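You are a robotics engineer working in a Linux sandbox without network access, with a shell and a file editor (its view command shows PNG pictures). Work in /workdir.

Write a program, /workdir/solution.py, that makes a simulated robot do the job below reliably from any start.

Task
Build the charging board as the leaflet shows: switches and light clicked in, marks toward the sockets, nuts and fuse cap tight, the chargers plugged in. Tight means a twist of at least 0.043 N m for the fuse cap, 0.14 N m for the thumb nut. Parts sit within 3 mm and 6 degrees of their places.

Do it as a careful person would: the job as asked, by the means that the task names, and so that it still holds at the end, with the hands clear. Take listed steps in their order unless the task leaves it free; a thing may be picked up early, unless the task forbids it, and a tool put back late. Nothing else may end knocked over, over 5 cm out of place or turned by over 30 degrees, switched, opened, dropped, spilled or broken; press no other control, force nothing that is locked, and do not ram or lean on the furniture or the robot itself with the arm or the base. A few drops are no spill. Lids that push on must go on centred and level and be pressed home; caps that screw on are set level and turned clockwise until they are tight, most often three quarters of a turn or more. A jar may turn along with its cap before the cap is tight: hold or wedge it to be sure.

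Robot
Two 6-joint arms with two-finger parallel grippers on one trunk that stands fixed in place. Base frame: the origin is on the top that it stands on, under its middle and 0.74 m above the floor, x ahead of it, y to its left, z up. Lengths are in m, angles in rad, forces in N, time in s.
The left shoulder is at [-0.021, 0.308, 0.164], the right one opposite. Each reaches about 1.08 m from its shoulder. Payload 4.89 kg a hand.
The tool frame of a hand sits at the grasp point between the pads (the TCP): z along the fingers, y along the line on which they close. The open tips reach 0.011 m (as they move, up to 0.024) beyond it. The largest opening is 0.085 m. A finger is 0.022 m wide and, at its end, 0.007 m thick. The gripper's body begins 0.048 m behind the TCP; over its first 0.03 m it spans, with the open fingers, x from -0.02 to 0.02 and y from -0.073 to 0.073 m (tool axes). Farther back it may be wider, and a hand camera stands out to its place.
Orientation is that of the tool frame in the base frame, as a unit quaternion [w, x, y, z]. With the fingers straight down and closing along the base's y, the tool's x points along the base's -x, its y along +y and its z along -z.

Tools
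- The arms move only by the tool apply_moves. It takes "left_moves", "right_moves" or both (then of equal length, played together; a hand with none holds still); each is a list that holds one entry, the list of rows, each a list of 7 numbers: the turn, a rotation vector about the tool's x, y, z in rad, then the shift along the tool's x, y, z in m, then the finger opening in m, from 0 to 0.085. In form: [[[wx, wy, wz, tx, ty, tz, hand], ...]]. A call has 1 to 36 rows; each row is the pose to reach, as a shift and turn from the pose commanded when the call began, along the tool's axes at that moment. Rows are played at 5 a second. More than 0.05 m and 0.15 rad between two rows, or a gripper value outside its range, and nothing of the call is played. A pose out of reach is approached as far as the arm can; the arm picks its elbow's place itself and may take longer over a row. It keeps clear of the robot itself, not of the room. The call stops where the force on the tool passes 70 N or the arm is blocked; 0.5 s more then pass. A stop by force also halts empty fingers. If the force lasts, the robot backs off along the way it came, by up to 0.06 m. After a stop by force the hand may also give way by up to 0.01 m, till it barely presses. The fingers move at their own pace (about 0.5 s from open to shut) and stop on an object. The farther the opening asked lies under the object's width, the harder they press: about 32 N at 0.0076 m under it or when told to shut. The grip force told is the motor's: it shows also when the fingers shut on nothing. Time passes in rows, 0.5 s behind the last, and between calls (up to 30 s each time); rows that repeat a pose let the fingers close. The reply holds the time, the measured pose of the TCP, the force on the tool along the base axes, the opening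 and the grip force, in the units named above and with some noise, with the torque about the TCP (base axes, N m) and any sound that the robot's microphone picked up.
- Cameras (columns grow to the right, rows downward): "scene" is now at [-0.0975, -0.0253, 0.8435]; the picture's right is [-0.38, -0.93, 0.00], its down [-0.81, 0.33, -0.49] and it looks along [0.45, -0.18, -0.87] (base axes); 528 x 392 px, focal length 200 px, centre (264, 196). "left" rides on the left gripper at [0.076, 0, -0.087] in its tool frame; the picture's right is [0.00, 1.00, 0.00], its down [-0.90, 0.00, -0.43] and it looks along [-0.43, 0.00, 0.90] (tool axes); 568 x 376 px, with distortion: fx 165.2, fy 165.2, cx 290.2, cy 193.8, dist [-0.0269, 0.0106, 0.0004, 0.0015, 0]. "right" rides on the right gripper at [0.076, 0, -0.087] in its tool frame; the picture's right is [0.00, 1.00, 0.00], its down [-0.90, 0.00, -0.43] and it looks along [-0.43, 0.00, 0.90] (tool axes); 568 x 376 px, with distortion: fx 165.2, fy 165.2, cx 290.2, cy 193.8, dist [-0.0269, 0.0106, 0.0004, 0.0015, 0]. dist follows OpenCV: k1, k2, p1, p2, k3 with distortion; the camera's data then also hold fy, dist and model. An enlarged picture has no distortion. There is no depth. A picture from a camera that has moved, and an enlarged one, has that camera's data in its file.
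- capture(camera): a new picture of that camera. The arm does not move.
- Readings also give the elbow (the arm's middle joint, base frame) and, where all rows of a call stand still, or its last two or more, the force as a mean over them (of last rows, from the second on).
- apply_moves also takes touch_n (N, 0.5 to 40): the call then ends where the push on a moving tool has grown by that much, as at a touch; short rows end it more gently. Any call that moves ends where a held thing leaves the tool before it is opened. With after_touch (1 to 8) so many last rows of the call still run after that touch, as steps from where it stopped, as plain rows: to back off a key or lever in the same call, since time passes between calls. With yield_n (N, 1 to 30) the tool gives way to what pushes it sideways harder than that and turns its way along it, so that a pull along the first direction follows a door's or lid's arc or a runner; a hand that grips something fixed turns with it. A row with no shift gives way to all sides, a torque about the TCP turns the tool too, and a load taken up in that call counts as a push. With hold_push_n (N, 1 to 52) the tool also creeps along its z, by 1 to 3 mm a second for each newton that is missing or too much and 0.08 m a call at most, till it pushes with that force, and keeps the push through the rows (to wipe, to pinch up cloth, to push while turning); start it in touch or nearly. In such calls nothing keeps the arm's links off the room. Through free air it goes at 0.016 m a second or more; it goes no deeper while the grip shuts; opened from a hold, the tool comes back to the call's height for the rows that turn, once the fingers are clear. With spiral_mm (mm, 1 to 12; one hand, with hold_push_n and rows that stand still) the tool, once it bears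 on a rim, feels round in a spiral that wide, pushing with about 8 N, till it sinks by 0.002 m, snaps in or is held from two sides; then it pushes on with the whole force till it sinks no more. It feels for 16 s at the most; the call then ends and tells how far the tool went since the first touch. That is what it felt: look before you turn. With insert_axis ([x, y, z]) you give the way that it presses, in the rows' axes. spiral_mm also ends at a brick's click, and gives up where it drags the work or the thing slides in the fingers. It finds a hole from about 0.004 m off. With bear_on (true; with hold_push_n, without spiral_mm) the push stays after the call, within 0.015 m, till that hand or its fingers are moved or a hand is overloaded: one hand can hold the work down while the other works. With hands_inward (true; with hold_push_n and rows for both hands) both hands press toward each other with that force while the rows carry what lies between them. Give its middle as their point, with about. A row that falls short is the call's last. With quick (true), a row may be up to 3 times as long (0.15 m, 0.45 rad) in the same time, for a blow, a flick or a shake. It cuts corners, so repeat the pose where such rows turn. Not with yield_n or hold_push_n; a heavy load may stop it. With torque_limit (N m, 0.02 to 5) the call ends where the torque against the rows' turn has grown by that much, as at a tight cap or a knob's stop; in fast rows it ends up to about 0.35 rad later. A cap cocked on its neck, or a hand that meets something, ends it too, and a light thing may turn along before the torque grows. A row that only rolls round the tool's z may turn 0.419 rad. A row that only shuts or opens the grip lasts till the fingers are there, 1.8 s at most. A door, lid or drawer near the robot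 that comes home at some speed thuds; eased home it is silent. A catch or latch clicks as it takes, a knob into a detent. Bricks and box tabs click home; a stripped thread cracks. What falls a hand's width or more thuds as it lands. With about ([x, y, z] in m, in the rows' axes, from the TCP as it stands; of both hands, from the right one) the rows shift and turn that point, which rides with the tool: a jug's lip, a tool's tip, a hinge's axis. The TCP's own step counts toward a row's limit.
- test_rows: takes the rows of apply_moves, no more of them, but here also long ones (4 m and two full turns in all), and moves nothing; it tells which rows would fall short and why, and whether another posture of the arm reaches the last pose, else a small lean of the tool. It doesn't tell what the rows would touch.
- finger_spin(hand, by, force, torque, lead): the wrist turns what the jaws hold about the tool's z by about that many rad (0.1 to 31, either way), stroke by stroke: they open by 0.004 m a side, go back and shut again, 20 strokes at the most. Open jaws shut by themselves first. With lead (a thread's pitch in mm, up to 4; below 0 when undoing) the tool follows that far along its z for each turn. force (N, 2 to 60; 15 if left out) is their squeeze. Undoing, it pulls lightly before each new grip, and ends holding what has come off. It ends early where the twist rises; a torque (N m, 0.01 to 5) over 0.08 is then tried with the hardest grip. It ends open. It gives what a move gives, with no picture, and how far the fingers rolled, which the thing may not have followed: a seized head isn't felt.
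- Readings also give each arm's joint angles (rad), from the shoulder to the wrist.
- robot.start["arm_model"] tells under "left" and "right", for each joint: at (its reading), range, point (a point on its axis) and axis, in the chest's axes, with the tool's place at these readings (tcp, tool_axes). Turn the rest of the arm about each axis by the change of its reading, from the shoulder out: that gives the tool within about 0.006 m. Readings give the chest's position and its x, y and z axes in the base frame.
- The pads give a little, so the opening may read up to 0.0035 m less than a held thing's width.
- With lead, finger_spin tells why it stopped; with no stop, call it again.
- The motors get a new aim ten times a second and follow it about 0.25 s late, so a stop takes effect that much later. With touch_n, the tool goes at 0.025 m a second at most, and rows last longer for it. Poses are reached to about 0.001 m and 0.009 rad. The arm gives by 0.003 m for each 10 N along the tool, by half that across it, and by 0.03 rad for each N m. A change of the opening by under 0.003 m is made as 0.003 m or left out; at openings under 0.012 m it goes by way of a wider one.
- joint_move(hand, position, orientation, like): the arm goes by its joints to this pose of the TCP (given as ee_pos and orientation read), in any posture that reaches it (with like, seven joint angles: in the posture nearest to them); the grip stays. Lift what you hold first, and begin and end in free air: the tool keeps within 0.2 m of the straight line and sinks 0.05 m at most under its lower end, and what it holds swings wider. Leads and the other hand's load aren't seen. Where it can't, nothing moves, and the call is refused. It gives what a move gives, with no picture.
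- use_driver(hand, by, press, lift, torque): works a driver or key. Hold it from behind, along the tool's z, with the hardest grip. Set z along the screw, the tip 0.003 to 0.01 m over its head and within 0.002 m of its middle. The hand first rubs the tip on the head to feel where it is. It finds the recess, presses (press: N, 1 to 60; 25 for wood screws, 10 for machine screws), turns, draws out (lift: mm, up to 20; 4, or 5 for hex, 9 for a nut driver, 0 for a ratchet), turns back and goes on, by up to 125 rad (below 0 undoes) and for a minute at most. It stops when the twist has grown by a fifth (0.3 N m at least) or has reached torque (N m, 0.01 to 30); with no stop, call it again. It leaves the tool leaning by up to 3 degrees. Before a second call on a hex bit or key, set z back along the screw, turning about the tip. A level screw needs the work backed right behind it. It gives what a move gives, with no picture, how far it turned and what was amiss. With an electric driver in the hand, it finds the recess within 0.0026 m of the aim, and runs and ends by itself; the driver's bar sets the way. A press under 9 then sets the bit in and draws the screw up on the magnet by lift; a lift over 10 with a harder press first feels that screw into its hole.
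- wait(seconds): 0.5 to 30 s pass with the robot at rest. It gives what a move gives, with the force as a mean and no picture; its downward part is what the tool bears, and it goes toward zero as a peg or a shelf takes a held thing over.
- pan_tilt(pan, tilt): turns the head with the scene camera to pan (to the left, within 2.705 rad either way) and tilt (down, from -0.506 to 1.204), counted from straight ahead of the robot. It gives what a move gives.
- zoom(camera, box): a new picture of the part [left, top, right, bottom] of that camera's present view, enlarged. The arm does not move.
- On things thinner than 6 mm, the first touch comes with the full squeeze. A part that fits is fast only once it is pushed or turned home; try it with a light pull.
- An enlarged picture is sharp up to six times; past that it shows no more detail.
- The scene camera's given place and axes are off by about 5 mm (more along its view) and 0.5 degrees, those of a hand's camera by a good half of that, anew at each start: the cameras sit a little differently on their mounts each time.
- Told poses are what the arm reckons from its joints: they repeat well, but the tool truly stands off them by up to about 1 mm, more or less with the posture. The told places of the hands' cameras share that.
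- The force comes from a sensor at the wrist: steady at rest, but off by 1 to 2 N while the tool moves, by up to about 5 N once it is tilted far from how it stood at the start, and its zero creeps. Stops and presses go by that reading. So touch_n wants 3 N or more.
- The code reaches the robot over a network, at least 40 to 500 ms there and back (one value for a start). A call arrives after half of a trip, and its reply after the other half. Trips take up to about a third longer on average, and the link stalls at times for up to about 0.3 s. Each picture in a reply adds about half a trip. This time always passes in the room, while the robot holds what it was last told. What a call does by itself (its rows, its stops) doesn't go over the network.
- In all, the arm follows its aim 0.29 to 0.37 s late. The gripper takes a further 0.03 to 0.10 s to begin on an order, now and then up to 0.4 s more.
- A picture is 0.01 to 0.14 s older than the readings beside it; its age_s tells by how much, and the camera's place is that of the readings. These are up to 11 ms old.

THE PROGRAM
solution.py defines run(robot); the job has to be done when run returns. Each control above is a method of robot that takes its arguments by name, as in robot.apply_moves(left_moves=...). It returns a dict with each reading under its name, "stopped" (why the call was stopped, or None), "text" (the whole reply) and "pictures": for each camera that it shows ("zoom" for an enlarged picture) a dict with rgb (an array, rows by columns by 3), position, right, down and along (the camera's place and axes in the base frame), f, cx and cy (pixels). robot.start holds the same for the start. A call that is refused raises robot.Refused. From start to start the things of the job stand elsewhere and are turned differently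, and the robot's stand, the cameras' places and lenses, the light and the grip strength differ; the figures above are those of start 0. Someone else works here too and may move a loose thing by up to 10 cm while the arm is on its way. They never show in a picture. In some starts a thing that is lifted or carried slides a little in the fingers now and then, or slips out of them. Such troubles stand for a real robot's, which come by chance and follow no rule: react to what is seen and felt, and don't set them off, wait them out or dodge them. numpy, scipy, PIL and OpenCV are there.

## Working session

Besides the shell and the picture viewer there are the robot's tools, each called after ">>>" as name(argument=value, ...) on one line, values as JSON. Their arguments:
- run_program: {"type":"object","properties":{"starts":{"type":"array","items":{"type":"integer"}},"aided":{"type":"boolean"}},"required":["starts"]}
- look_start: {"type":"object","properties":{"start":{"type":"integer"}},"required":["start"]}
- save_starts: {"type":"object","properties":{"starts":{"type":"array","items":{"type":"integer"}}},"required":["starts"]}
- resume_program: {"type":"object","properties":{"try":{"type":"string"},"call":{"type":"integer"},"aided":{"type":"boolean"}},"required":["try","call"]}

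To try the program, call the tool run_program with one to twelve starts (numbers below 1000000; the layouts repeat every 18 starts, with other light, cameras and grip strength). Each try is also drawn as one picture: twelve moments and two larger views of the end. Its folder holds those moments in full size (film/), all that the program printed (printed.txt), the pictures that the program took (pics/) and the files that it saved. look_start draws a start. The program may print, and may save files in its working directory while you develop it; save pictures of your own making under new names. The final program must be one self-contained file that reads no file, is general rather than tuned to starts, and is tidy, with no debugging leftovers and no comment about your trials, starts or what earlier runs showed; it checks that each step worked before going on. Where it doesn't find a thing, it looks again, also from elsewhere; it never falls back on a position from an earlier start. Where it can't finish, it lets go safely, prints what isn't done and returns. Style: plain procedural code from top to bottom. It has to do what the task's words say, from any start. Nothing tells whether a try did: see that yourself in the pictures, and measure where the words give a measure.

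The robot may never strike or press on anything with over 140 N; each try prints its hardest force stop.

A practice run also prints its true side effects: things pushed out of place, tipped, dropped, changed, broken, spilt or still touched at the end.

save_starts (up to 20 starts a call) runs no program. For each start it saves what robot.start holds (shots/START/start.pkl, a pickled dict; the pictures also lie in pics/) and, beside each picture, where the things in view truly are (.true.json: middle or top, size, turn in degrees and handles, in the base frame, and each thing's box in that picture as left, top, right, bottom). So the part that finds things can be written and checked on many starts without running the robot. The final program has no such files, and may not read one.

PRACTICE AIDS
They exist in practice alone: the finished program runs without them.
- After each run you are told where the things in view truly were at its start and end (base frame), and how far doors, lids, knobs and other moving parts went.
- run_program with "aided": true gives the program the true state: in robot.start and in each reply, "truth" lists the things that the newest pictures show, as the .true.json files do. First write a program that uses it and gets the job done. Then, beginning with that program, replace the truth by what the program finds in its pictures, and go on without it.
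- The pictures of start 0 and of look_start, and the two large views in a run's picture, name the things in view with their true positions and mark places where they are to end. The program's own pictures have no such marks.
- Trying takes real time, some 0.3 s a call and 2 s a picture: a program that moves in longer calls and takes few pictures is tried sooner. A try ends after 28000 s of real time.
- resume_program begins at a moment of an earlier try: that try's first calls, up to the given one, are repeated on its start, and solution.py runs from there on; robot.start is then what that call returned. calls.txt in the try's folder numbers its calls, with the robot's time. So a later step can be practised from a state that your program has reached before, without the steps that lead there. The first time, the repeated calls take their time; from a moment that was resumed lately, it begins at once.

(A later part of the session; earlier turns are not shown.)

```bash
cd /workdir; cat src/10_poses.py src/20_models.py
```

```text
"""Build the charging board of the leaflet: sockets, switches, light, cover, nuts, fuse, cap and chargers.

Things are found by matching small solid models to the pictures. A part that lies wrongly, or where
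no upright grip reaches it, is first set down upright on a free spot (a charger in the wooden rack).
It is then taken from above, lined up with its place in the hand's own picture, and pushed or
screwed home. Poses are 4 x 4 matrices in the base frame.
"""
import re
from itertools import product

import cv2
import numpy as np
from scipy.sparse.csgraph import dijkstra
from scipy.spatial import ConvexHull
from scipy.spatial.transform import Rotation

PI = np.pi
EX, EY, EZ = np.eye(3)
MM = 0.001


# ---------------------------------------------------------------- poses

def turn(vector):
    """Rotation matrix of a rotation vector."""
    return cv2.Rodrigues(np.asarray(vector, float))[0]


def turn_vector(matrix):
    return Rotation.from_matrix(matrix[:3, :3]).as_rotvec()


def pose(place=(0, 0, 0), rotation=None):
    T = np.eye(4)
    T[:3, 3] = place
    if rotation is not None:
        T[:3, :3] = rotation
    return T


def shift(x, y, z):
    return pose((x, y, z))


def spin(axis, angle):
    return pose(rotation=turn(axis * angle))


def inverse(T):
    return pose(-T[:3, :3].T @ T[:3, 3], T[:3, :3].T)


def carry(T, points):
    return np.asarray(points) @ T[:3, :3].T + T[:3, 3]


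def nudged(T, change):
    """T shifted by change[:3] and turned about its own origin by change[3:], in the outer axes."""
    return pose(T[:3, 3] + change[:3], turn(change[3:]) @ T[:3, :3])


def apart(A, B):
    """Distance and angle between two poses."""
    cosine = (np.trace(A[:3, :3].T @ B[:3, :3]) - 1) / 2
    return np.linalg.norm(A[:3, 3] - B[:3, 3]), np.arccos(np.clip(cosine, -1, 1))


# ---------------------------------------------------------------- shapes of the things (mm)

# Colours, and how dark and how light each may look beside the table (natural logarithm).
GREY, WHITE, BLACK, GLOSS, SHADE, WINDOW, BRASS, DULL, RED, ORANGE, BROWN, WALL, WOOD, GROOVE, STEEL = range(15)
PALETTE = np.array([(85, 90, 93), (184, 185, 182), (29, 29, 30), (40, 40, 41), (93, 92, 83), (57, 59, 62), (127, 97, 47), (51, 39, 17),
                    (147, 42, 37), (161, 89, 32), (90, 59, 42), (52, 32, 21), (137, 108, 71), (74, 57, 38), (127, 127, 121)], np.float32)
DARKEST = np.array([-0.08, 0.5, -2.5, -2.5, -0.5, -0.7, -1.2, -1.5, -0.6, -0.4, -0.6, -1.5, -0.6, -1.0, -0.2], np.float32)
LIGHTEST = np.array([0.06, 0.95, -0.5, 0.15, 0.35, 0.0, 0.45, -0.3, -0.1, 0.15, -0.1, -0.3, 0.35, -0.1, 0.9], np.float32)
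FILM = 0.02
FEET, BASE_TOP, COVER_TOP, RACK_TOP, STAND_TOP = 0.002, 0.036, 0.008, 0.03, 0.013
COLUMNS = (-60, 0, 60, 120)
STUDS = ((-159, 4), (159, -4))
HOLDER = (-115, 33)


def block(x, y, width, depth, z0, z1, corner=0.0, edge=0.0):
    """Corner points of a box, with its upright edges (corner) or all its edges (edge) rounded."""
    radius = max(corner, edge)
    arc = np.linspace(0, PI / 2, 5 if radius > 1.5 else 3 if radius else 1)
    points = []
    for lean in arc if edge else [0.0]:
        r = radius - edge * (1 - np.cos(lean))
        inset = edge * (1 - np.sin(lean))
        for sx, sy, z in ((sx, sy, z) for sx in (-1, 1) for sy in (-1, 1) for z in (z0 + inset, z1 - inset)):
            points += [(x + sx * (width / 2 - radius + r * np.cos(a)), y + sy * (depth / 2 - radius + r * np.sin(a)), z)
                       for a in arc]
    return np.array(points) * MM


def drum(x, y, *rings):
    """Points of an upright body of revolution; each ring is (diameter, height)."""
    angles = np.arange(24) * PI / 12
    return np.array([(x + d / 2 * np.cos(a), y + d / 2 * np.sin(a), z) for d, z in rings for a in angles]) * MM


def patch(x, y, width, depth, z):
    return block(x, y, width, depth, z, z + FILM)


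def spot(x, y, diameter, z):
    return drum(x, y, (diameter, z), (diameter, z + FILM))


def slanted(points):
    """Tips what lies above a switch's frame to the slope of its rocker."""
    return points - np.outer((points[:, 2] > 31 * MM) * points[:, 1] * 0.097, EZ)


def shape(solids, spacing=1.5):
    """A model made of convex solids (points, colour): their faces, and samples along their edges."""
    model = {"planes": [], "colours": [], "points": [], "bounds": [], "boxes": []}
    samples = []
    for points, colour in solids:
        hull = ConvexHull(points)
        normals = hull.equations[:, :3]
        middle, half = (points.max(0) + points.min(0)) / 2, np.ptp(points, axis=0) / 2
        model["planes"].append(hull.equations[np.unique(hull.equations.round(5), axis=0, return_index=True)[1]])
        model["colours"].append(colour)
        model["points"].append(points[hull.vertices])
        model["bounds"].append((middle, np.linalg.norm(points - middle, axis=1).max()))
        if half.min() > 0.8 * MM and colour != WINDOW:
            circular = np.linalg.norm((points - middle)[:, :2], axis=1).max() < 1.01 * half[:2].min()
            model["boxes"].append((pose(middle), half, half[0] if circular else 0.0))
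        for i, neighbours in enumerate(hull.neighbors):
            for k, j in enumerate(neighbours):
                bend = normals[i] @ normals[j]
                if j < i or bend > 0.9999:
                    continue
                a, b = points[np.delete(hull.simplices[i], k)]
                length = np.linalg.norm(b - a)
                count = int(length / (spacing * MM) + 0.7)
                samples += [(*(a + (b - a) * (n + 0.5) / count), *((b - a) / length), *normals[i], *normals[j], bend < 0.75)
                            for n in range(count)]
    model["edges"] = np.array(samples)
    model["hull"] = np.vstack(model["points"])[ConvexHull(np.vstack(model["points"])).vertices]
    model["middle"] = (model["hull"].max(0) + model["hull"].min(0)) / 2
    model["radius"] = np.linalg.norm(model["hull"] - model["middle"], axis=1).max()
    return model


def openings(socket, extra, z0, z1):
    """The pockets of the base, or the windows of the cover."""
    holes = [block(x, 33, socket, socket, z0, z1) for x in COLUMNS]
    holes += [block(x, -37, 22 + extra, 38 + extra, z0, z1) for x in COLUMNS]
    return holes + [block(-112, -37, 34 + extra, 38 + extra, z0, z1), drum(-157, -45, (13.9 + extra, z0), (13.9 + extra, z1))]


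def switch_shape(width, rocker, mark):
    return shape([(block(0, 0, width, 38, 0, 18, edge=0.8), BLACK), (block(0, 0, width, 38, 18, 30, edge=0.8), WHITE),
                  (slanted(block(0, 0, width - 4.3, 29.8, 29, 32.6)), rocker),
                  (slanted(block(0, 9.7, 10.1, 5.6, 32.6, 32.7)), mark)], 1.0)


def charger_shape(colour, sheen):
    """A charger; the sheen on its rounded edges makes it look that much smaller."""
    pins = [block(0, 11.1, 3.8, 7.8, -22.2, 0), block(11.1, -11.1, 6, 3.8, -17.4, 0), block(-11.1, -11.1, 6, 3.8, -17.4, 0)]
    port = [(patch(0, -7.5, 13.6, 6.6, 34), STEEL), (patch(0, -7.5, 11.6, 4.6, 34 + FILM), BLACK)]
    return shape([(block(0, 0, 42 - sheen, 44 - sheen, sheen / 2, 34 - sheen / 2, edge=4), colour)] + port + [(pin, BRASS) for pin in pins], 1.0)


def leaflet_shape():
    lean = spin(EX, np.arctan2(262, 147))
    model = shape([(carry(lean, block(0, 150, 424, 300, -1, 0)), WHITE)], 5.0)
    model["boxes"] = [(lean @ shift(0, 0.15, -0.01), np.array([0.217, 0.157, 0.015]), 0.0),
                      (shift(0, 0.17, 0.13), np.array([0.217, 0.035, 0.13]), 0.0)]
    return model


MODELS = {
    "base": shape([(block(0, 0, 350, 136, 2, 36, corner=6), WHITE), (drum(*HOLDER, (15.9, 36), (15.9, 49)), BLACK)]
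                  + [(drum(x, y, (5.9, 36), (5.9, 53), (4, 54)), BRASS) for x, y in STUDS]
                  + [(hole, SHADE) for hole in openings(50.8, 0.8, 36, 36 + FILM)], 2.0),
    "cover": shape([(block(0, 0, 350, 136, 0, 8, corner=6), BROWN), (block(23.5, -4.5, 221, 12, 8, 21), BROWN),
                    (patch(23.5, -4.5, 220.7, 11.3, 21), WHITE)] + [(spot(x, y, 7.6, 8), BLACK) for x, y in STUDS]
                   + [(hole, WINDOW) for hole in openings(45.2, 1.2, 0, 8 + FILM) + [drum(*HOLDER, (17.4, 0), (17.4, 8 + FILM))]], 2.0),
    "leaflet": leaflet_shape(),
    "rack": shape([(block(0, y, 260, 10, 0, 30, edge=0.8), WOOD) for y in (-23, 23)]
                  + [(block(0, y, 259, 2 * FILM, 4.5, 29.4), GROOVE) for y in (-18, 18)] + [(block(0, 0, 260, 36, 0, 4.5), GROOVE)], 2.0),
    "stand": shape([(block(0, 0, 40, 40, 0, 13, corner=1.2), WOOD)], 1.0),
    "socket": shape([(block(0, 0, 50, 50, 0, 18, corner=3), BLACK), (block(0, 0, 44.1, 44.1, 18, 30, corner=2.5), WHITE),
                     (patch(0, 11.1, 4.7, 8.7, 30), BLACK), (patch(11.1, -11.1, 7, 4.7, 30), BLACK),
                     (patch(-11.1, -11.1, 7, 4.7, 30), BLACK)], 1.0),
    "main switch": switch_shape(34, RED, WHITE),
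    "small switch": switch_shape(22, WHITE, RED),
    "pilot light": shape([(drum(0, 0, (11.7, 0), (13.6, 1), (13.6, 23.8)), BLACK),
                          (drum(0, 0, (13.8, 23.8), (13.8, 31.8), (7.7, 34.9)), ORANGE)], 1.0),
    "thumb nut": shape([(drum(0, 0, (16, 0), (16, 6.5)), DULL), (drum(0, 0, (22, 6.5), (22, 17)), DULL),
                        (spot(0, 0, 21.9, 17), BRASS), (spot(0, 0, 7.7, 17 + FILM), DULL)], 1.0),
    "fuse": shape([(drum(0, 0, (5.5, 0), (5.5, 25)), STEEL)], 0.7),
    "fuse cap": shape([(drum(0, 0, (24, 0), (24, 16.8), (20, 19)), BLACK)], 1.0),
    "white charger": charger_shape(WHITE, 0),
    "black charger": charger_shape(BLACK, 0.8),
}
COUNTS = {"base": 1, "cover": 1, "leaflet": 1, "rack": 1, "stand": 1, "socket": 4, "main switch": 1, "small switch": 4,
          "pilot light": 1, "thumb nut": 2, "fuse": 1, "fuse cap": 1, "white charger": 2, "black charger": 2}
LARGE = ("leaflet", "cover", "base", "rack")
ROUND = ("pilot light", "thumb nut", "fuse", "fuse cap")
CHARGERS = ("white charger", "black charger")
FURNITURE = LARGE + ("stand",)
LYING = CHARGERS + ("small switch", "pilot light")

state = {}
```

```bash
cd /workdir; cat src/50_vision.py
```

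```text
# ---------------------------------------------------------------- pictures

POLE = [(np.array([a]), np.array([b]), radius) for a, b, radius in (
    ((0, 0, 0.01), (0, 0, 0.04), 0.056), ((-0.105, 0, 0.097), (0.045, 0, 0.097), 0.033), ((-0.015, 0, 0.1), (-0.14, 0, 0.7), 0.025))]


def told_view(raw):
    """The camera's pose as the robot tells it."""
    axes = np.stack([raw["right"], raw["down"], raw["along"]], axis=1)
    return pose(raw["position"], Rotation.from_matrix(axes).as_matrix())


def view(picture):
    """The camera's true pose, as far as it is known."""
    return picture["told"] @ state["mount"][picture["camera"]]


def project(picture, points):
    """Pixel places of points."""
    v = carry(inverse(view(picture)), points)
    return v[..., :2] / np.maximum(v[..., 2:], 1e-3) * picture["f"] + picture["centre"]


def unproject(picture, pixels, height=0.0):
    """The points at that height that these pixels show."""
    T = view(picture)
    flat = (np.asarray(pixels) - picture["centre"]) / picture["f"]
    rays = flat @ T[:3, :2].T + T[:3, 2]
    return T[:3, 3] + rays * (height - T[2, 3]) / np.minimum(rays[..., 2:], -0.02)


def robot_depth(picture):
    """For each pixel, how far off it shows the robot itself; far where it does not."""
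    balls = [link_balls(POLE)[0]] + [np.column_stack([drum(60, y, (120, 18)), np.full(24, 0.024)]) for y in (-420, 420)]
    for hand in HANDS:
        balls += [link_balls(arm(hand, posture(hand))[1])[0] + (0, 0, 0, 0.012),
                  placed(tool(hand)[None], hand_balls(gap(hand)))[0] + (0, 0, 0, 0.0007 if hand == picture["camera"] else 0.012)]
    balls = np.vstack(balls)
    v = carry(inverse(view(picture)), balls[:, :3])
    reach = np.linalg.norm(v, axis=1)
    depth = np.full(picture["rgb"].shape[:2], 9, np.float32)
    for k in np.argsort(-reach):
        if v[k, 2] > balls[k, 3] + 0.002:
            axis = v[k] / reach[k]
            across = np.cross(axis, EY) / np.linalg.norm(np.cross(axis, EY))
            ring = drum(0, 0, (2000 * balls[k, 3] * reach[k] / np.sqrt(reach[k] ** 2 - balls[k, 3] ** 2), 0))
            rim = carry(view(picture), v[k] + ring[:, :2] @ [across, np.cross(axis, across)])
            cv2.fillConvexPoly(depth, np.clip(project(picture, rim), -9999, 9999).round().astype(np.int32), float(reach[k]))
    return depth


def prepare(camera, raw):
    """A camera's picture with what the matching needs."""
    picture = {"camera": camera, "told": told_view(raw), "rgb": raw["rgb"], "f": raw["f"],
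               "centre": np.array([raw["cx"], raw["cy"]]) - 0.5,
               "root": cv2.GaussianBlur(np.sqrt(raw["rgb"].astype(np.float32)), (0, 0), 0.9)}
    picture["robot"] = robot_depth(picture)
    return picture


def take(hand, points):
    """A picture from a hand's camera, enlarged to show these points."""
    raw = state["robot"].start["pictures"][hand]
    size = np.array(raw["rgb"].shape[1::-1])
    v = carry(inverse(tool(hand) @ state["eye"][hand]), points)
    flat = np.clip(v[:, :2] / np.maximum(v[:, 2:], 0.01), -2, 2)
    pixels = flat * (1 + raw["dist"][0] * np.minimum(np.sum(flat ** 2, axis=1, keepdims=True), 1)) * raw["f"] + (raw["cx"], raw["cy"])
    pixels = np.clip(pixels, 0, size)
    half = size / 2 * np.clip(np.max((np.ptp(pixels, axis=0) + 8) / size), 1 / 6, 0.9)
    middle = np.clip((pixels.min(0) + pixels.max(0)) / 2, half, size - half)
    box = np.concatenate([middle - half, middle + half]).round().astype(int).tolist()
    raw = call("zoom", camera=hand, box=box)["pictures"]["zoom"]
    note_tool(hand, told_view(raw) @ inverse(state["eye"][hand]))
    return prepare(hand, raw)


def middle_of(thing):
    return carry(thing["T"], MODELS[thing["kind"]]["middle"])


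def outline(thing, margin=0.0):
    """Points round a thing."""
    points = carry(thing["T"], MODELS[thing["kind"]]["hull"])
    return (points[:, None] + margin * np.array([EX, -EX, EY, -EY])).reshape(-1, 3) if margin else points


def meet(thing, eye, ways):
    """For rays from eye along these ways: how far off each first meets the thing, and the colour there."""
    model, local, rays = MODELS[thing["kind"]], carry(inverse(thing["T"]), eye), ways @ thing["T"][:3, :3]
    distances, colours = np.full(len(ways), np.inf), np.full(len(ways), GREY)
    for planes, colour, (middle, radius) in zip(model["planes"], model["colours"], model["bounds"]):
        near = np.flatnonzero((middle - local) @ (middle - local) - (rays @ (middle - local)) ** 2 < radius ** 2)
        if not len(near):
            continue
        heights = planes[:, :3] @ local + planes[:, 3]
        closing = -(planes[:, :3] / np.where(np.abs(heights) < 1e-9, 1e-9, heights)[:, None]) @ rays[near].T
        enter, leave = closing[heights > 0].min(0, initial=1e9), closing[heights <= 0].max(0, initial=1e-9)
        hit = (enter > leave) & (enter * np.minimum(distances[near], 1e6) > 1)
        near = near[hit]
        distances[near], colours[near] = 1 / enter[hit], colour
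        if colour == BLACK and hit.any():
            faces = planes[heights > 0][closing[heights > 0][:, hit].argmin(0), :3]
            colours[near[faces @ thing["T"][2, :3] > 0.95]] = GLOSS
        if colour == WINDOW:
            through = local[2] + rays[near, 2] / leave[hit] < FILM * MM
            distances[near], colours[near] = np.where(through, 1e3, 1 / leave[hit]), np.where(through, WINDOW, WALL)
    return distances, colours


def cast(things, eye, targets):
    """For rays from eye through targets: where each first meets a thing, as a share of the way, and the colour there."""
    nearest, colours = np.full(len(targets), np.inf), np.full(len(targets), GREY)
    reach = np.linalg.norm(targets - eye, axis=1)
    ways = (targets - eye) / reach[:, None]
    for thing in things:
        towards = middle_of(thing) - eye
        aimed = np.flatnonzero(towards @ towards - np.maximum(ways @ towards, 0) ** 2 < MODELS[thing["kind"]]["radius"] ** 2)
        if len(aimed):
            distances, seen = meet(thing, eye, ways[aimed])
            first = distances < nearest[aimed]
            nearest[aimed[first]], colours[aimed[first]] = distances[first], seen[first]
    return nearest / reach, colours


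# ---------------------------------------------------------------- fitting things to the edges in pictures

def parts_on(thing):
    return [part for part in state["things"] if part.get("on") is thing]


def visible_edges(picture, thing, others, most=600):
    """The edge samples in view of a thing and of what is fitted to it.

    Gives points and tangents in the thing's frame, and the colour step that is due across each.
    """
    pieces = []
    for part in [thing] + parts_on(thing):
        points, tangents, step = own_edges(picture, part, others, most if part is thing or part["kind"] in LARGE else most // 6)
        frame = inverse(thing["T"]) @ part["T"]
        pieces.append((carry(frame, points), tangents @ frame[:3, :3].T, step))
    return [np.vstack(piece) for piece in zip(*pieces)]


def own_edges(picture, thing, others, most):
    eye, T = view(picture)[:3, 3], thing["T"]
    edges = MODELS[thing["kind"]]["edges"]
    front = [np.sum((edges[:, :3] - carry(inverse(T), eye)) * edges[:, k:k + 3], axis=1) < 0 for k in (6, 9)]
    edges = edges[(front[0] != front[1]) | (front[0] & (edges[:, 12] > 0))]
    pixels = project(picture, carry(T, edges[:, :3])).round().astype(int)
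    inside = np.all((pixels > 4) & (pixels < np.array(picture["rgb"].shape[1::-1]) - 5), axis=1)
    edges, pixels = edges[inside], pixels[inside]
    edges = edges[picture["robot"][pixels[:, 1], pixels[:, 0]] > np.linalg.norm(carry(T, edges[:, :3]) - eye, axis=1)]
    edges = edges[np.linspace(0, len(edges) - 1, min(most, len(edges))).astype(int)]
    points = carry(T, edges[:, :3])
    across = np.cross(points - eye, edges[:, 3:6] @ T[:3, :3].T)
    reach, lengths = np.linalg.norm(points - eye, axis=1), np.linalg.norm(across, axis=1)
    across *= (np.maximum(0.4 * MM, 0.8 * reach / picture["f"]) / np.maximum(lengths, 1e-9))[:, None]
    others = [o for o in others if o is not thing]
    depth, colours = (a.reshape(3, -1) for a in cast([thing] + others, eye, np.vstack([points, points + across, points - across])))
    beside = cast(others, eye, np.vstack([points + 3 * across, points - 3 * across]))[0].reshape(2, -1).min(0)
    keep = ((1 - depth[0]) * reach < 0.6 * MM) & ((1 - beside) * reach < 4 * MM) & (lengths > 0.25 * reach)
    step = np.sqrt(PALETTE[colours[1]]) - np.sqrt(PALETTE[colours[2]])
    return edges[keep, :3], edges[keep, 3:6], step[keep]


def find_edges(picture, T, edges, reach):
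    """For each edge sample: its normal in the picture, the offset along it to the best edge within reach pixels, and its strength."""
    points, tangents, step = edges
    pixels = project(picture, carry(T, points))
    along = project(picture, carry(T, points + 1e-4 * tangents)) - pixels
    normals = along[:, ::-1] * (-1, 1) / np.maximum(np.linalg.norm(along, axis=1, keepdims=True), 1e-9)
    offsets = np.arange(-reach - 1, reach + 1.01, 0.5)
    spots = (pixels + offsets[:, None, None] * normals).astype(np.float32)
    profile = cv2.remap(picture["root"], spots[..., 0], spots[..., 1], cv2.INTER_LINEAR, borderMode=cv2.BORDER_REPLICATE)
    change, size = profile[2:] - profile[:-2], np.linalg.norm(step, axis=1)
    signed, plain = np.sum(change * step, axis=2) / np.maximum(size, 1e-6), np.linalg.norm(change, axis=2)
    strength = np.where(size > 1.5, np.maximum(signed, 0.3 * plain), 0.6 * plain)
    peak = (strength[1:-1] >= strength[:-2]) & (strength[1:-1] > strength[2:])
    merit = np.sqrt(strength[1:-1]) * peak * np.exp(-(offsets[2:-2, None] / reach) ** 2)
    best, n = merit.argmax(0) + 1, np.arange(len(pixels))
    a, b, c = strength[best - 1, n], strength[best, n], strength[best + 1, n]
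    fine = np.clip(0.25 * (a - c) / np.minimum(a - 2 * b + c, -1e-9), -0.25, 0.25)
    return normals, offsets[best + 1] + fine, b * (merit.max(0) > 0)


def edge_terms(picture, thing, edges, reach):
    """The offsets to the picture's edges, their weights, and how they answer to a shift and turn of the thing."""
    normals, offsets, strength = find_edges(picture, thing["T"], edges, reach)
    T, points = view(picture), carry(thing["T"], edges[0])
    v = carry(inverse(T), points)
    slope = np.column_stack([normals, -np.sum(normals * v[:, :2], axis=1) / v[:, 2]]) * picture["f"] / v[:, 2:] @ T[:3, :3].T
    weights = np.minimum(strength / 0.35, 1) * (strength > 0.06) / (1 + (offsets / (0.25 * reach)) ** 2) ** 2 / 4
    of_thing = np.hstack([slope, np.cross(points - thing["T"][:3, 3], slope)])
    of_camera = -np.hstack([slope @ T[:3, :3], np.cross(points - T[:3, 3], slope) @ T[:3, :3]])
    return offsets, weights, of_thing, of_camera


def flat(slide=0.01, swing=0.2):
    """The freedom of a thing that rests on a level top: each row is a likely shift and turn."""
    return np.diag([slide, slide, 0, 0, 0, swing])[[0, 1, 5]]


def fit(pictures, loose, error, others, mount=0.0):
    """Move things, given as (thing, freedom), till their edges lie on those of the pictures.

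    They may be off by error to begin with. With mount, the pictures' camera is set right too.
    """
    bounds = np.cumsum([6 + 3 * len(pictures)] + [len(freedom) for _, freedom in loose])
    total = np.zeros(bounds[-1])
    play_of_mount, wobble = mount * np.array([1, 1, 1, 2, 2, 2]), 0.1 * mount
    for turn_ in range(9):
        normal, pull = np.eye(len(total)), -total
        if turn_ % 3 == 0:
            edges = [[visible_edges(picture, thing, others) for thing, _ in loose] for picture in pictures]
        for i, picture in enumerate(pictures):
            for k, (thing, freedom) in enumerate(loose):
                if len(edges[i][k][0]) < 6:
                    continue
                scale = picture["f"] / np.linalg.norm(thing["T"][:3, 3] - view(picture)[:3, 3])
                reach = np.ceil(np.clip(1.5 * error * scale * 0.65 ** turn_, 2, 40))
                offsets, weights, of_thing, of_camera = edge_terms(picture, thing, edges[i][k], reach)
                terms = np.hstack([of_camera * play_of_mount, of_camera[:, :3] * wobble, of_thing @ freedom.T])
                which = np.r_[:6, 6 + 3 * i:9 + 3 * i, bounds[k]:bounds[k + 1]]
                normal[np.ix_(which, which)] += terms.T @ (terms * weights[:, None])
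                pull[which] += terms.T @ (weights * offsets)
        change = np.linalg.solve(normal, pull)
        total += change
        poses = [nudged(thing["T"], change[bounds[k]:bounds[k + 1]] @ freedom) for k, (thing, freedom) in enumerate(loose)]
        for (thing, _), T in zip(loose, poses):
            place(thing, T)
        if mount:
            camera = pictures[0]["camera"]
            state["mount"][camera] = state["mount"][camera] @ nudged(np.eye(4), change[:6] * play_of_mount)
            for i, picture in enumerate(pictures):
                picture["told"] = picture["told"] @ pose(change[6 + 3 * i:9 + 3 * i] * wobble)


def scan(picture, thing, freedom, step, others):
    """Of all poses within the freedom of a thing, about step apart, the one whose edges the picture shows best."""
    points, tangents, due = visible_edges(picture, thing, others, 400)
    clear = np.linalg.norm(due, axis=1) > 2.5
    if clear.sum() < 12:
        return thing["T"]
    across = np.cross(points - carry(inverse(thing["T"]), view(picture)[:3, 3]), tangents)
    across *= 0.7 * step / np.linalg.norm(across, axis=1, keepdims=True)
    sides = np.stack([points + across, points - across])[:, clear] @ thing["T"][:3, :3].T
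    counts = (np.linalg.norm(freedom * np.repeat([1, MODELS[thing["kind"]]["radius"]], 3), axis=1) / step).astype(int)
    changes = np.stack(np.meshgrid(*(np.arange(-n, n + 1) / max(n, 1) for n in counts)), axis=-1).reshape(-1, len(counts)) @ freedom
    scores = []
    for batch in np.array_split(changes, len(changes) // 1000 + 1):
        turns, places = Rotation.from_rotvec(batch[:, 3:]).as_matrix(), thing["T"][:3, 3] + batch[:, None, :3]
        a, b = (pixels_at(picture["root"], project(picture, side @ turns.transpose(0, 2, 1) + places)) for side in sides)
        scores += list(np.clip(np.sum((a - b) * due[clear], axis=2) / np.sum(due[clear] ** 2, axis=1), -0.1, 0.3).mean(1))
    return nudged(thing["T"], changes[np.argmax(scores)])


def in_view(picture, thing):
    """The share of a thing that the picture shows."""
    points = outline(thing)
    depth = pixels_at(picture["robot"], project(picture, points)[None])[0]
    return np.mean(depth > np.linalg.norm(points - view(picture)[:3, 3], axis=1))


def support(picture, thing, others):
    """The share of a thing's clear edges that the picture bears out; zero if too few are in view."""
    edges = visible_edges(picture, thing, others)
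    clear = np.linalg.norm(edges[2], axis=1) > 2.5
    if clear.sum() < 12:
        return 0.0
    scale = picture["f"] / np.linalg.norm(thing["T"][:3, 3] - view(picture)[:3, 3])
    allowed = max(1.0, max(0.6 * MM, 0.007 * MODELS[thing["kind"]]["radius"]) * scale)
    _, offsets, strength = find_edges(picture, thing["T"], [part[clear] for part in edges], np.ceil(2 * allowed))
    return np.mean((np.abs(offsets) < allowed) & (strength > 0.2))


def place(thing, T):
    """Give a thing a new pose; what is fitted to it goes along."""
    for part in parts_on(thing):
        place(part, T @ inverse(thing["T"]) @ part["T"])
    thing["T"] = T
    for hand, held in state["held"].items():
        if held is thing:
            thing["grip"] = inverse(tool(hand)) @ T
```

```bash
cd /workdir; cat src/55_finding.py
```

```text
# ---------------------------------------------------------------- finding things by their colours

def tones(rgb, grey):
    """Lightness, warmth and greenness of colours, counted from the table's grey."""
    r, g, b = np.moveaxis(np.log((np.asarray(rgb, np.float32) + 12) / (np.asarray(grey, np.float32) + 12)), -1, 0)
    return np.stack([(r + g + b) / 3, (r - b) / 2, g - (r + b) / 2], axis=-1)


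def pixels_at(image, pixels, outside=0):
    pixels = pixels.astype(np.float32)
    return cv2.remap(image, pixels[..., 0], pixels[..., 1], cv2.INTER_LINEAR, borderValue=outside)


def grid(columns, rows):
    return np.stack(np.meshgrid(columns, rows), axis=-1)


def expected(picture, things, pixels):
    """The colours that these things would give the pixels, and the heights at which they would."""
    eye = view(picture)[:3, 3]
    share, colours = cast(things, eye, unproject(picture, pixels.reshape(-1, 2)))
    return colours.reshape(pixels.shape[:-1]), eye[2] * (1 - np.minimum(share, 1)).reshape(pixels.shape[:-1])


def even_out(picture):
    """Give a picture its tones, freed of the light's strength and colour."""
    height, width = picture["rgb"].shape[:2]
    pixels = grid(np.arange(4, width, 8), np.arange(4, height, 8))
    colours = expected(picture, state["things"], pixels)[0]
    greys = np.log((pixels_at(cv2.blur(picture["rgb"].astype(np.float32), (5, 5)), pixels) + 12) / (PALETTE[colours] + 12))
    usable = (pixels_at(picture["robot"], pixels) > 8.9) & (inside_table(unproject(picture, pixels)) > 0)
    trust = usable * np.select([colours == GREY, colours == WHITE, colours == BROWN], [1, 0.1, 0.03]) + 1e-6
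    x, y = np.moveaxis(pixels / width - 0.5, -1, 0)
    terms = np.stack([1 + 0 * x, x, y, x * x, x * y, y * y], axis=-1)
    field = np.median(greys[trust >= np.sort(trust, axis=None)[-150]], axis=0)
    for tolerance in (0.3, 0.2, 0.15):
        weighted = terms * (trust / (1 + np.sum(((greys - field) / tolerance) ** 2, axis=2)) ** 3)[..., None]
        stiffness = np.diag([0, 1, 1, 1, 1, 1]) * (0.001 * weighted[..., 0].sum() + 0.2)
        field = terms @ np.linalg.solve(np.tensordot(weighted, terms, ((0, 1), (0, 1))) + stiffness, np.tensordot(weighted, greys, ((0, 1), (0, 1))))
    picture["tones"] = tones(picture["rgb"], cv2.resize(np.exp(field) * (PALETTE[GREY] + 12) - 12, (width, height)))


def likeness(seen, close):
    """How well tones answer to each colour of the palette, from 0 down to -4.

    Close to the hand, its shade may darken them more, and black may glint.
    """
    hues, light = tones(PALETTE, PALETTE[GREY])[:, 1:], seen[..., :1]
    darkest, lightest = DARKEST - 0.3 * close, LIGHTEST + 0.4 * close * (np.arange(len(PALETTE)) == BLACK)
    off = (seen[..., None, 1:] - hues) / (0.03 + 0.25 * np.abs(hues) + 0.03 * np.clip(-light, 0, 2)[..., None])
    return -np.minimum(np.maximum(darkest - light, 0) / 0.28 + (np.maximum(light - lightest, 0) / 0.17) ** 2
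                       + np.sum(off ** 2, axis=-1) / 2, 4)


def gains(picture, pixels, step, things, height):
    """At each of these pixels, step apart: how much better each colour would explain it than the things do.

    Also the height at which the things show there, which is infinite where the robot hides the view.
    What is sought is at most of this height.
    """
    if "tones" not in picture:
        even_out(picture)
    fits = likeness(pixels_at(cv2.blur(picture["tones"], (int(step) | 1,) * 2), pixels), picture["camera"] != "scene")
    colours, heights = expected(picture, things, pixels)
    gain = fits - np.take_along_axis(fits, colours[..., None], axis=2)
    gain *= np.where((colours != GREY)[..., None] & (gain > 0), 0.4, 1)
    over_table = np.maximum(inside_table(unproject(picture, pixels)), inside_table(unproject(picture, pixels, height))) > -0.01
    heights[pixels_at(picture["robot"], pixels) < 8.9] = np.inf
    return (np.where(over_table[..., None], gain, -0.5) * (heights < height + 0.02)[..., None]).astype(np.float32), heights


def grain(image, faint):
    """The direction of an image's edges, as vectors of twice the angle; about one long where the step is over faint."""
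    gx, gy = (cv2.Sobel(image, cv2.CV_32F, *order) / 8 for order in ((1, 0), (0, 1)))
    field = np.stack([np.sum(gx * gx - gy * gy, axis=2), np.sum(2 * gx * gy, axis=2)], axis=-1)
    return field / (np.linalg.norm(field, axis=2, keepdims=True) + faint ** 2)


def sharp_edges(picture, pixels, step):
    """The grain of the picture at these pixels, step apart, without the soft edges of shadows."""
    if "grain" not in picture:
        root = picture["root"]
        picture["grain"] = grain(root, 0.2) * np.linalg.norm(grain(root - cv2.GaussianBlur(root, (0, 0), 2), 0.15), axis=2, keepdims=True)
    field = pixels_at(cv2.blur(picture["grain"], (int(2 * step) | 1,) * 2), pixels) * max(step, 1.5) * 0.8
    return np.float32(field / np.maximum(np.linalg.norm(field, axis=2, keepdims=True), 1))


def slid_to(picture, thing, pixel):
    """The thing slid on its level till its middle shows at the pixel."""
    middle = middle_of(thing)
    return dict(thing, T=shift(*unproject(picture, pixel, middle[2]) - middle) @ thing["T"])


def odds(thing):
    """How likely it is for a thing to rest as it does."""
    kind, up, raised_up = thing["kind"], thing["T"][2, :3], outline(thing)[:, 2].min() > 0.005
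    if up[2] > 0.5:
        return (1 if raised_up else 0.4) if kind in CHARGERS else (0.6 if raised_up else 1)
    if up[2] < -0.5:
        return 0.3
    return (1 if kind in LYING and (kind in ROUND or up[0] > 0.5) else 0.7) * (0.6 if raised_up else 1)


def locate(picture, pixel, guesses, span, others, cells=14):
    """The guesses, each slid to where it explains the picture best within span of the pixel; the best comes first.

    A guess's score grows with its gain, its area and the edges that it meets; its fill is the mean gain,
    and seen the share of it that is in view.
    """
    guesses = [slid_to(picture, guess, pixel) for guess in guesses]
    scale = picture["f"] / np.linalg.norm(middle_of(guesses[0]) - view(picture)[:3, 3])
    extents = [np.abs(project(picture, outline(guess)) - pixel).max() for guess in guesses]
    step = max(max(extents) / cells, 1.0)
    play_ = int(span * scale / step + 0.5)
    steps = np.arange(-cells - play_, cells + play_ + 1) * step
    pixels = pixel + grid(steps, steps)
    top = max(outline(guess)[:, 2].max() for guess in guesses)
    gain, fronts = gains(picture, pixels, step, others, top)
    seen = fronts < top + 0.02
    edges = sharp_edges(picture, pixels, step) * seen[..., None]
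    results = []
    for guess, extent in zip(guesses, extents):
        spare = max(cells - int(extent / step) - 1, 0)
        wide, narrow = (slice(k, len(steps) - k) for k in (spare, spare + play_))
        colours, heights = expected(picture, [guess], pixels[narrow, narrow])
        scores = np.zeros((2 * play_ + 1,) * 2, np.float32)
        for colour in set(np.unique(colours)) - {GREY}:
            scores += cv2.matchTemplate(gain[wide, wide, colour], np.float32(colours == colour), cv2.TM_CCORR)
        due = grain(np.sqrt(PALETTE[colours]), 0.5)
        met = cv2.matchTemplate(edges[wide, wide], due, cv2.TM_CCORR)
        owed = cv2.matchTemplate(np.float32(seen[wide, wide]), np.linalg.norm(due, axis=2), cv2.TM_CCORR)
        sharpness = np.maximum(met, 1) ** 2 / (owed + 5)
        row, column = np.unravel_index((np.maximum(scores, 0) * sharpness).argmax(), scores.shape)
        window = np.s_[spare + row:spare + row + len(colours), spare + column:spare + column + len(colours)]
        shown = (colours != GREY) & (heights > fronts[window] - 0.004)
        total = np.take_along_axis(gain[window], colours[..., None], axis=2)[shown].sum()
        results.append(dict(slid_to(picture, guess, pixel + (np.array([column, row]) - play_) * step),
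                            score=max(total + 0.3 * shown.sum(), 0) * sharpness[row, column] * (step / scale) ** 3 * odds(guess),
                            fill=total / max(shown.sum(), 1), seen=shown.sum() / max(np.sum(colours != GREY), 1)))
    return sorted(results, key=lambda result: -result["score"])


def rested(kind, T, top=0.0):
    """The pose T lowered or raised till the thing rests at the height top."""
    return raised(T, top + FEET * (kind == "base") - carry(T, MODELS[kind]["hull"])[:, 2].min())


def guesses_for(kind, top=0.0):
    """The ways in which such a thing may rest on a top of this height."""
    lies = [np.eye(4), spin(EY, PI), spin(EY, -PI / 2), spin(EX, PI / 2), spin(EY, PI / 2), spin(EX, -PI / 2)]
    lies = lies[:(0 if top else 1) if kind in FURNITURE else 3 if kind in ROUND else 6 if kind in CHARGERS else 4]
    lies = [rested(kind, T, top) for T in (lies[2:] if kind == "fuse" else lies)]
    if kind in CHARGERS:
        lies[0] = shift(0, 0, top) if top == RACK_TOP else rested(kind, spin(EX, 0.2), top)
    yaws = np.linspace(0, 2 * PI, 48 if kind in LARGE else 16, endpoint=False)
    return [{"kind": kind, "T": spin(EZ, yaw) @ T} for T in lies for yaw in (yaws[:1] if kind in ROUND and abs(T[2, 2]) > 0.9 else yaws)]


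def askew_guesses(kind):
    """The ways in which such a thing may have come to lean or lie on others."""
    guesses = []
    for guess, top in product(guesses_for(kind), (0, 0.02, 0.04)):
        leans = np.outer((-0.3, 0.3), guess["T"][:3, 0]) if kind == "cover" else drum(0, 0, (900, 0))[::3]
        guesses += [dict(guess, T=rested(kind, pose(rotation=turn(lean)) @ guess["T"], top), askew=True) for lean in (0 * EZ, *leans)]
    return guesses


def possible(guesses, others):
    """Those of the guesses for which there is room; a small part that lies askew may have sunk into a pocket."""
    boxes, kept = boxes_of(others) + MAST, np.zeros(len(guesses), bool)
    for kind in {guess["kind"] for guess in guesses}:
        chosen = [k for k, guess in enumerate(guesses) if guess["kind"] == kind]
        balls = placed(np.array([guesses[k]["T"] for k in chosen]), load_balls(kind, np.eye(4)))
        give = [0.008 + (0.004 if kind == "cover" else 0.014) * bool(guesses[k].get("askew")) for k in chosen]
        kept[chosen] = (box_gaps(balls, boxes) + give > 0) & (balls[..., 2].min(1) > -0.004 - (kind == "leaflet"))
    return [guess for guess, keep in zip(guesses, kept) if keep and inside_table(middle_of(guess)) > 0.01]


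def refine(picture, guess, others):
    """A guess turned in small steps till it explains the picture best; one that lies askew is tipped and raised too."""
    size, span = np.ptp(MODELS[guess["kind"]]["hull"], axis=0), 0.15 * MODELS[guess["kind"]]["radius"]
    if guess.get("askew"):
        swings = np.minimum(0.2, 0.02 / np.sqrt(size @ size - size ** 2))
        rounds = [np.array(list(product((0, -share, share), repeat=4))) * (0.008, *swings) for share in (1, 1, 0.5)]
    else:
        rounds = [np.outer(np.linspace(-0.2, 0.2, 7), (0, *guess["T"][2, :3]))]
    for steps in rounds:
        near = [dict(guess, T=raised(guess["T"], step[0]) @ pose(rotation=turn(step[1:]))) for step in steps]
        near = locate(picture, project(picture, middle_of(guess)), near, span, others, 20)
        guess = (possible(near, others) + near)[0]
    return guess


def twins(thing):
    """The poses in which a thing would show about the same outline."""
    kind, T = thing["kind"], thing["T"]
    if kind in ROUND:
        turns = [np.eye(4), spin(EY, PI)]
    else:
        quarters = (0,) if kind in ("leaflet", "rack", "stand") else (0, 2) if kind in LARGE + ("small switch",) else range(4)
        turns = [spin(EZ, k * PI / 2) for k in quarters]
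    about, lowest = pose(MODELS[kind]["boxes"][0][0][:3, 3] if kind in CHARGERS else MODELS[kind]["middle"]), outline(thing)[:, 2].min()
    lowest -= FEET * (kind == "base")
    poses = [T @ about @ change for change in turns]
    if kind in ("base", "cover"):
        poses = [P @ shift(x, 0, 0) for P in poses for x in (0, -0.06, 0.06)]
    if kind in CHARGERS and abs(T[2, 2]) < 0.5 and not thing.get("askew"):
        poses = [nudged(P, (0, 0, 0, 0, 0, k * PI / 2)) for P in poses for k in range(4)]
    return [rested(kind, P @ inverse(about), lowest) for P in poses]


def pin_down(picture, guesses, error, others):
    """Fit each guess to the picture's edges, and give the one that the picture bears out best.

    The scene camera's distance is not known well, so large things may seem to lie higher or lower in its picture.
    """
    results = []
    for guess in guesses:
        trial, give = dict(guess), 0.01 * (picture["camera"] == "scene" and guess["kind"] in LARGE)
        if guess.get("askew"):
            fit([picture], [(trial, np.diag([0.01, 0.01, 0.01, 0.2, 0.2, 0.2]))], 2 * error, others)
            guess = trial
        fit([picture], [(trial, np.diag([0.01, 0.01, give, 0, 0, 0.2]))], error, others)
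        level = dict(trial, T=raised(trial["T"], guess["T"][2, 3] - trial["T"][2, 3]))
        results.append(dict(locate(picture, project(picture, middle_of(trial)), [level], 0, others, 30)[0], support=support(picture, trial, others)))
    return max(results, key=lambda result: result["score"] * (result["support"] ** 3 + 0.001))


def best_match(picture, pixel, guesses, span, others, likely):
    """What lies at the pixel, and how, if it is one of the guesses or one of the likely things as it is; else None.

    Glossy black may look as grey as the table, so what merely confirms an earlier sight may be faint.
    """
    short = {}
    for found in locate(picture, pixel, guesses, span, others):
        if found["fill"] > 0.3 and found["seen"] > 0.25:
            up = found["T"][2, :3] * ((2, 2, 2) if "askew" in found else EZ)
            short.setdefault((found["kind"], *np.round(up), round(found["T"][2, 3] / 0.015)), found)
    short = possible(list(short.values()), others)[:6] if guesses[0].get("askew") else list(short.values())[:4]
    finer = list(likely) + [refine(picture, found, others) for found in short]
    if not finer:
        return None
    error = 0.08 * MODELS[finer[0]["kind"]]["radius"] + 0.001
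    found = pin_down(picture, finer, error, others)
    alike = [locate(picture, project(picture, middle_of(twin)), [twin], 0.005, others, 20)[0]
             for twin in (dict(found, T=T) for T in twins(found))]
    alike = sorted(alike, key=lambda twin: -twin["score"])[:4]
    if found.get("askew") and found["support"] < 0.9:
        found = pin_down(picture, [found] + [refine(picture, twin, others) for twin in alike], error, others)
    else:
        found = pin_down(picture, [found] + alike, 0.002, others)
    if found["kind"] == "leaflet":
        needed = 0.2 if found["fill"] > 2.2 else 1.0
    elif picture["camera"] == "scene":
        needed = 0.85 + max(0.8 - found["fill"], 0) + refuted(found)
    elif likely and np.linalg.norm(middle_of(found) - middle_of(likely[0])) < 0.004 and MODELS[found["kind"]]["colours"][0] == BLACK:
        needed = 0.85 + 0.1 * (found["fill"] > 0.6)
    else:
        needed = 0.95 + 0.4 * max(0.6 - found["fill"], 0) + 0.05 * bool(found.get("askew"))
    return found if possible([found], others) and found["support"] > needed - 0.3 * found["seen"] else None


def identify(picture, pixel, kinds, span, others, likely=()):
    """The thing of one of these kinds that lies at the pixel, or None; what has gone astray may lie askew."""
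    guesses = [guess for top in tops_at(picture, pixel) for kind in kinds for guess in guesses_for(kind, top)]
    found = best_match(picture, pixel, guesses, span, others, likely)
    astray = [kind for kind in kinds if kind in state["astray"] and (kind == "cover" or picture["camera"] != "scene")]
    if astray and (not found or found["support"] < 0.85):
        leaning = best_match(picture, pixel, [guess for kind in astray for guess in askew_guesses(kind)], span, others, ())
        if leaning and (not found or leaning["support"] > found["support"] + 0.1):
            return leaning
    return found


def refuted(thing):
    """Whether a close look has shown that no such thing is at this place."""
    return any(gone["kind"] == thing["kind"] and np.linalg.norm((middle_of(gone) - middle_of(thing))[:2]) < 0.015 for gone in state["gone"])


def of_kind(kind):
    return [thing for thing in state["things"] if thing["kind"] == kind]


def forget(thing):
    state["things"] = [o for o in all_but(thing) if o.get("on") is not thing]


def discover(picture, kinds, tries):
    """Explain what is new in the picture by such things of these kinds as are missing."""
    size = max(MODELS[kind]["radius"] for kind in kinds)
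    step = max(size / 16 * picture["f"] / view(picture)[2, 3], 2)
    pixels = grid(*(np.arange(0, n, step) for n in picture["rgb"].shape[1::-1]))
    fresh = np.ones(pixels.shape[:2], np.uint8)
    gain = None
    while tries:
        missing = [kind for kind in kinds if len(of_kind(kind)) < COUNTS[kind]]
        if not missing:
            return
        if gain is None:
            gain = gains(picture, pixels, step, state["things"], max(MODELS[kind]["hull"][:, 2].max() for kind in kinds))[0]
        colours = [colour for kind in missing for colour in MODELS[kind]["colours"][:1 if kind in LARGE else None]]
        news = cv2.GaussianBlur(gain[..., colours].max(2, initial=0), (0, 0), 5 if kinds[0] in LARGE else 2) * fresh
        row, column = np.unravel_index(news.argmax(), news.shape)
        if news.max() < 0.5:
            return
        found = identify(picture, pixels[row, column], missing, 0.7 * size, state["things"])
        if found:
            state["things"].append(found)
            gain = None
        else:
            patches = cv2.connectedComponents(np.uint8(news > 0.6 * news.max()))[1]
            fresh[cv2.dilate(np.uint8(patches == patches[row, column]), np.ones((7, 7))) > 0] = 0
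            tries -= 1


def tops_at(picture, pixel):
    """The heights of the tops on which something may rest that shows at this pixel."""
    covered = any("on" in cover for cover in of_kind("cover"))
    tops = [0.0]
    for kind, top in (("base", BASE_TOP + COVER_TOP * covered), ("rack", RACK_TOP), ("cover", COVER_TOP), ("stand", STAND_TOP)):
        for thing in of_kind(kind):
            point = carry(inverse(thing["T"]), unproject(picture, pixel, top + 0.015))
            if "on" not in thing and np.all(np.abs(point[:2]) < MODELS[kind]["hull"][:, :2].max(0) + 0.5 * top):
                tops.append(top)
    return tops
```

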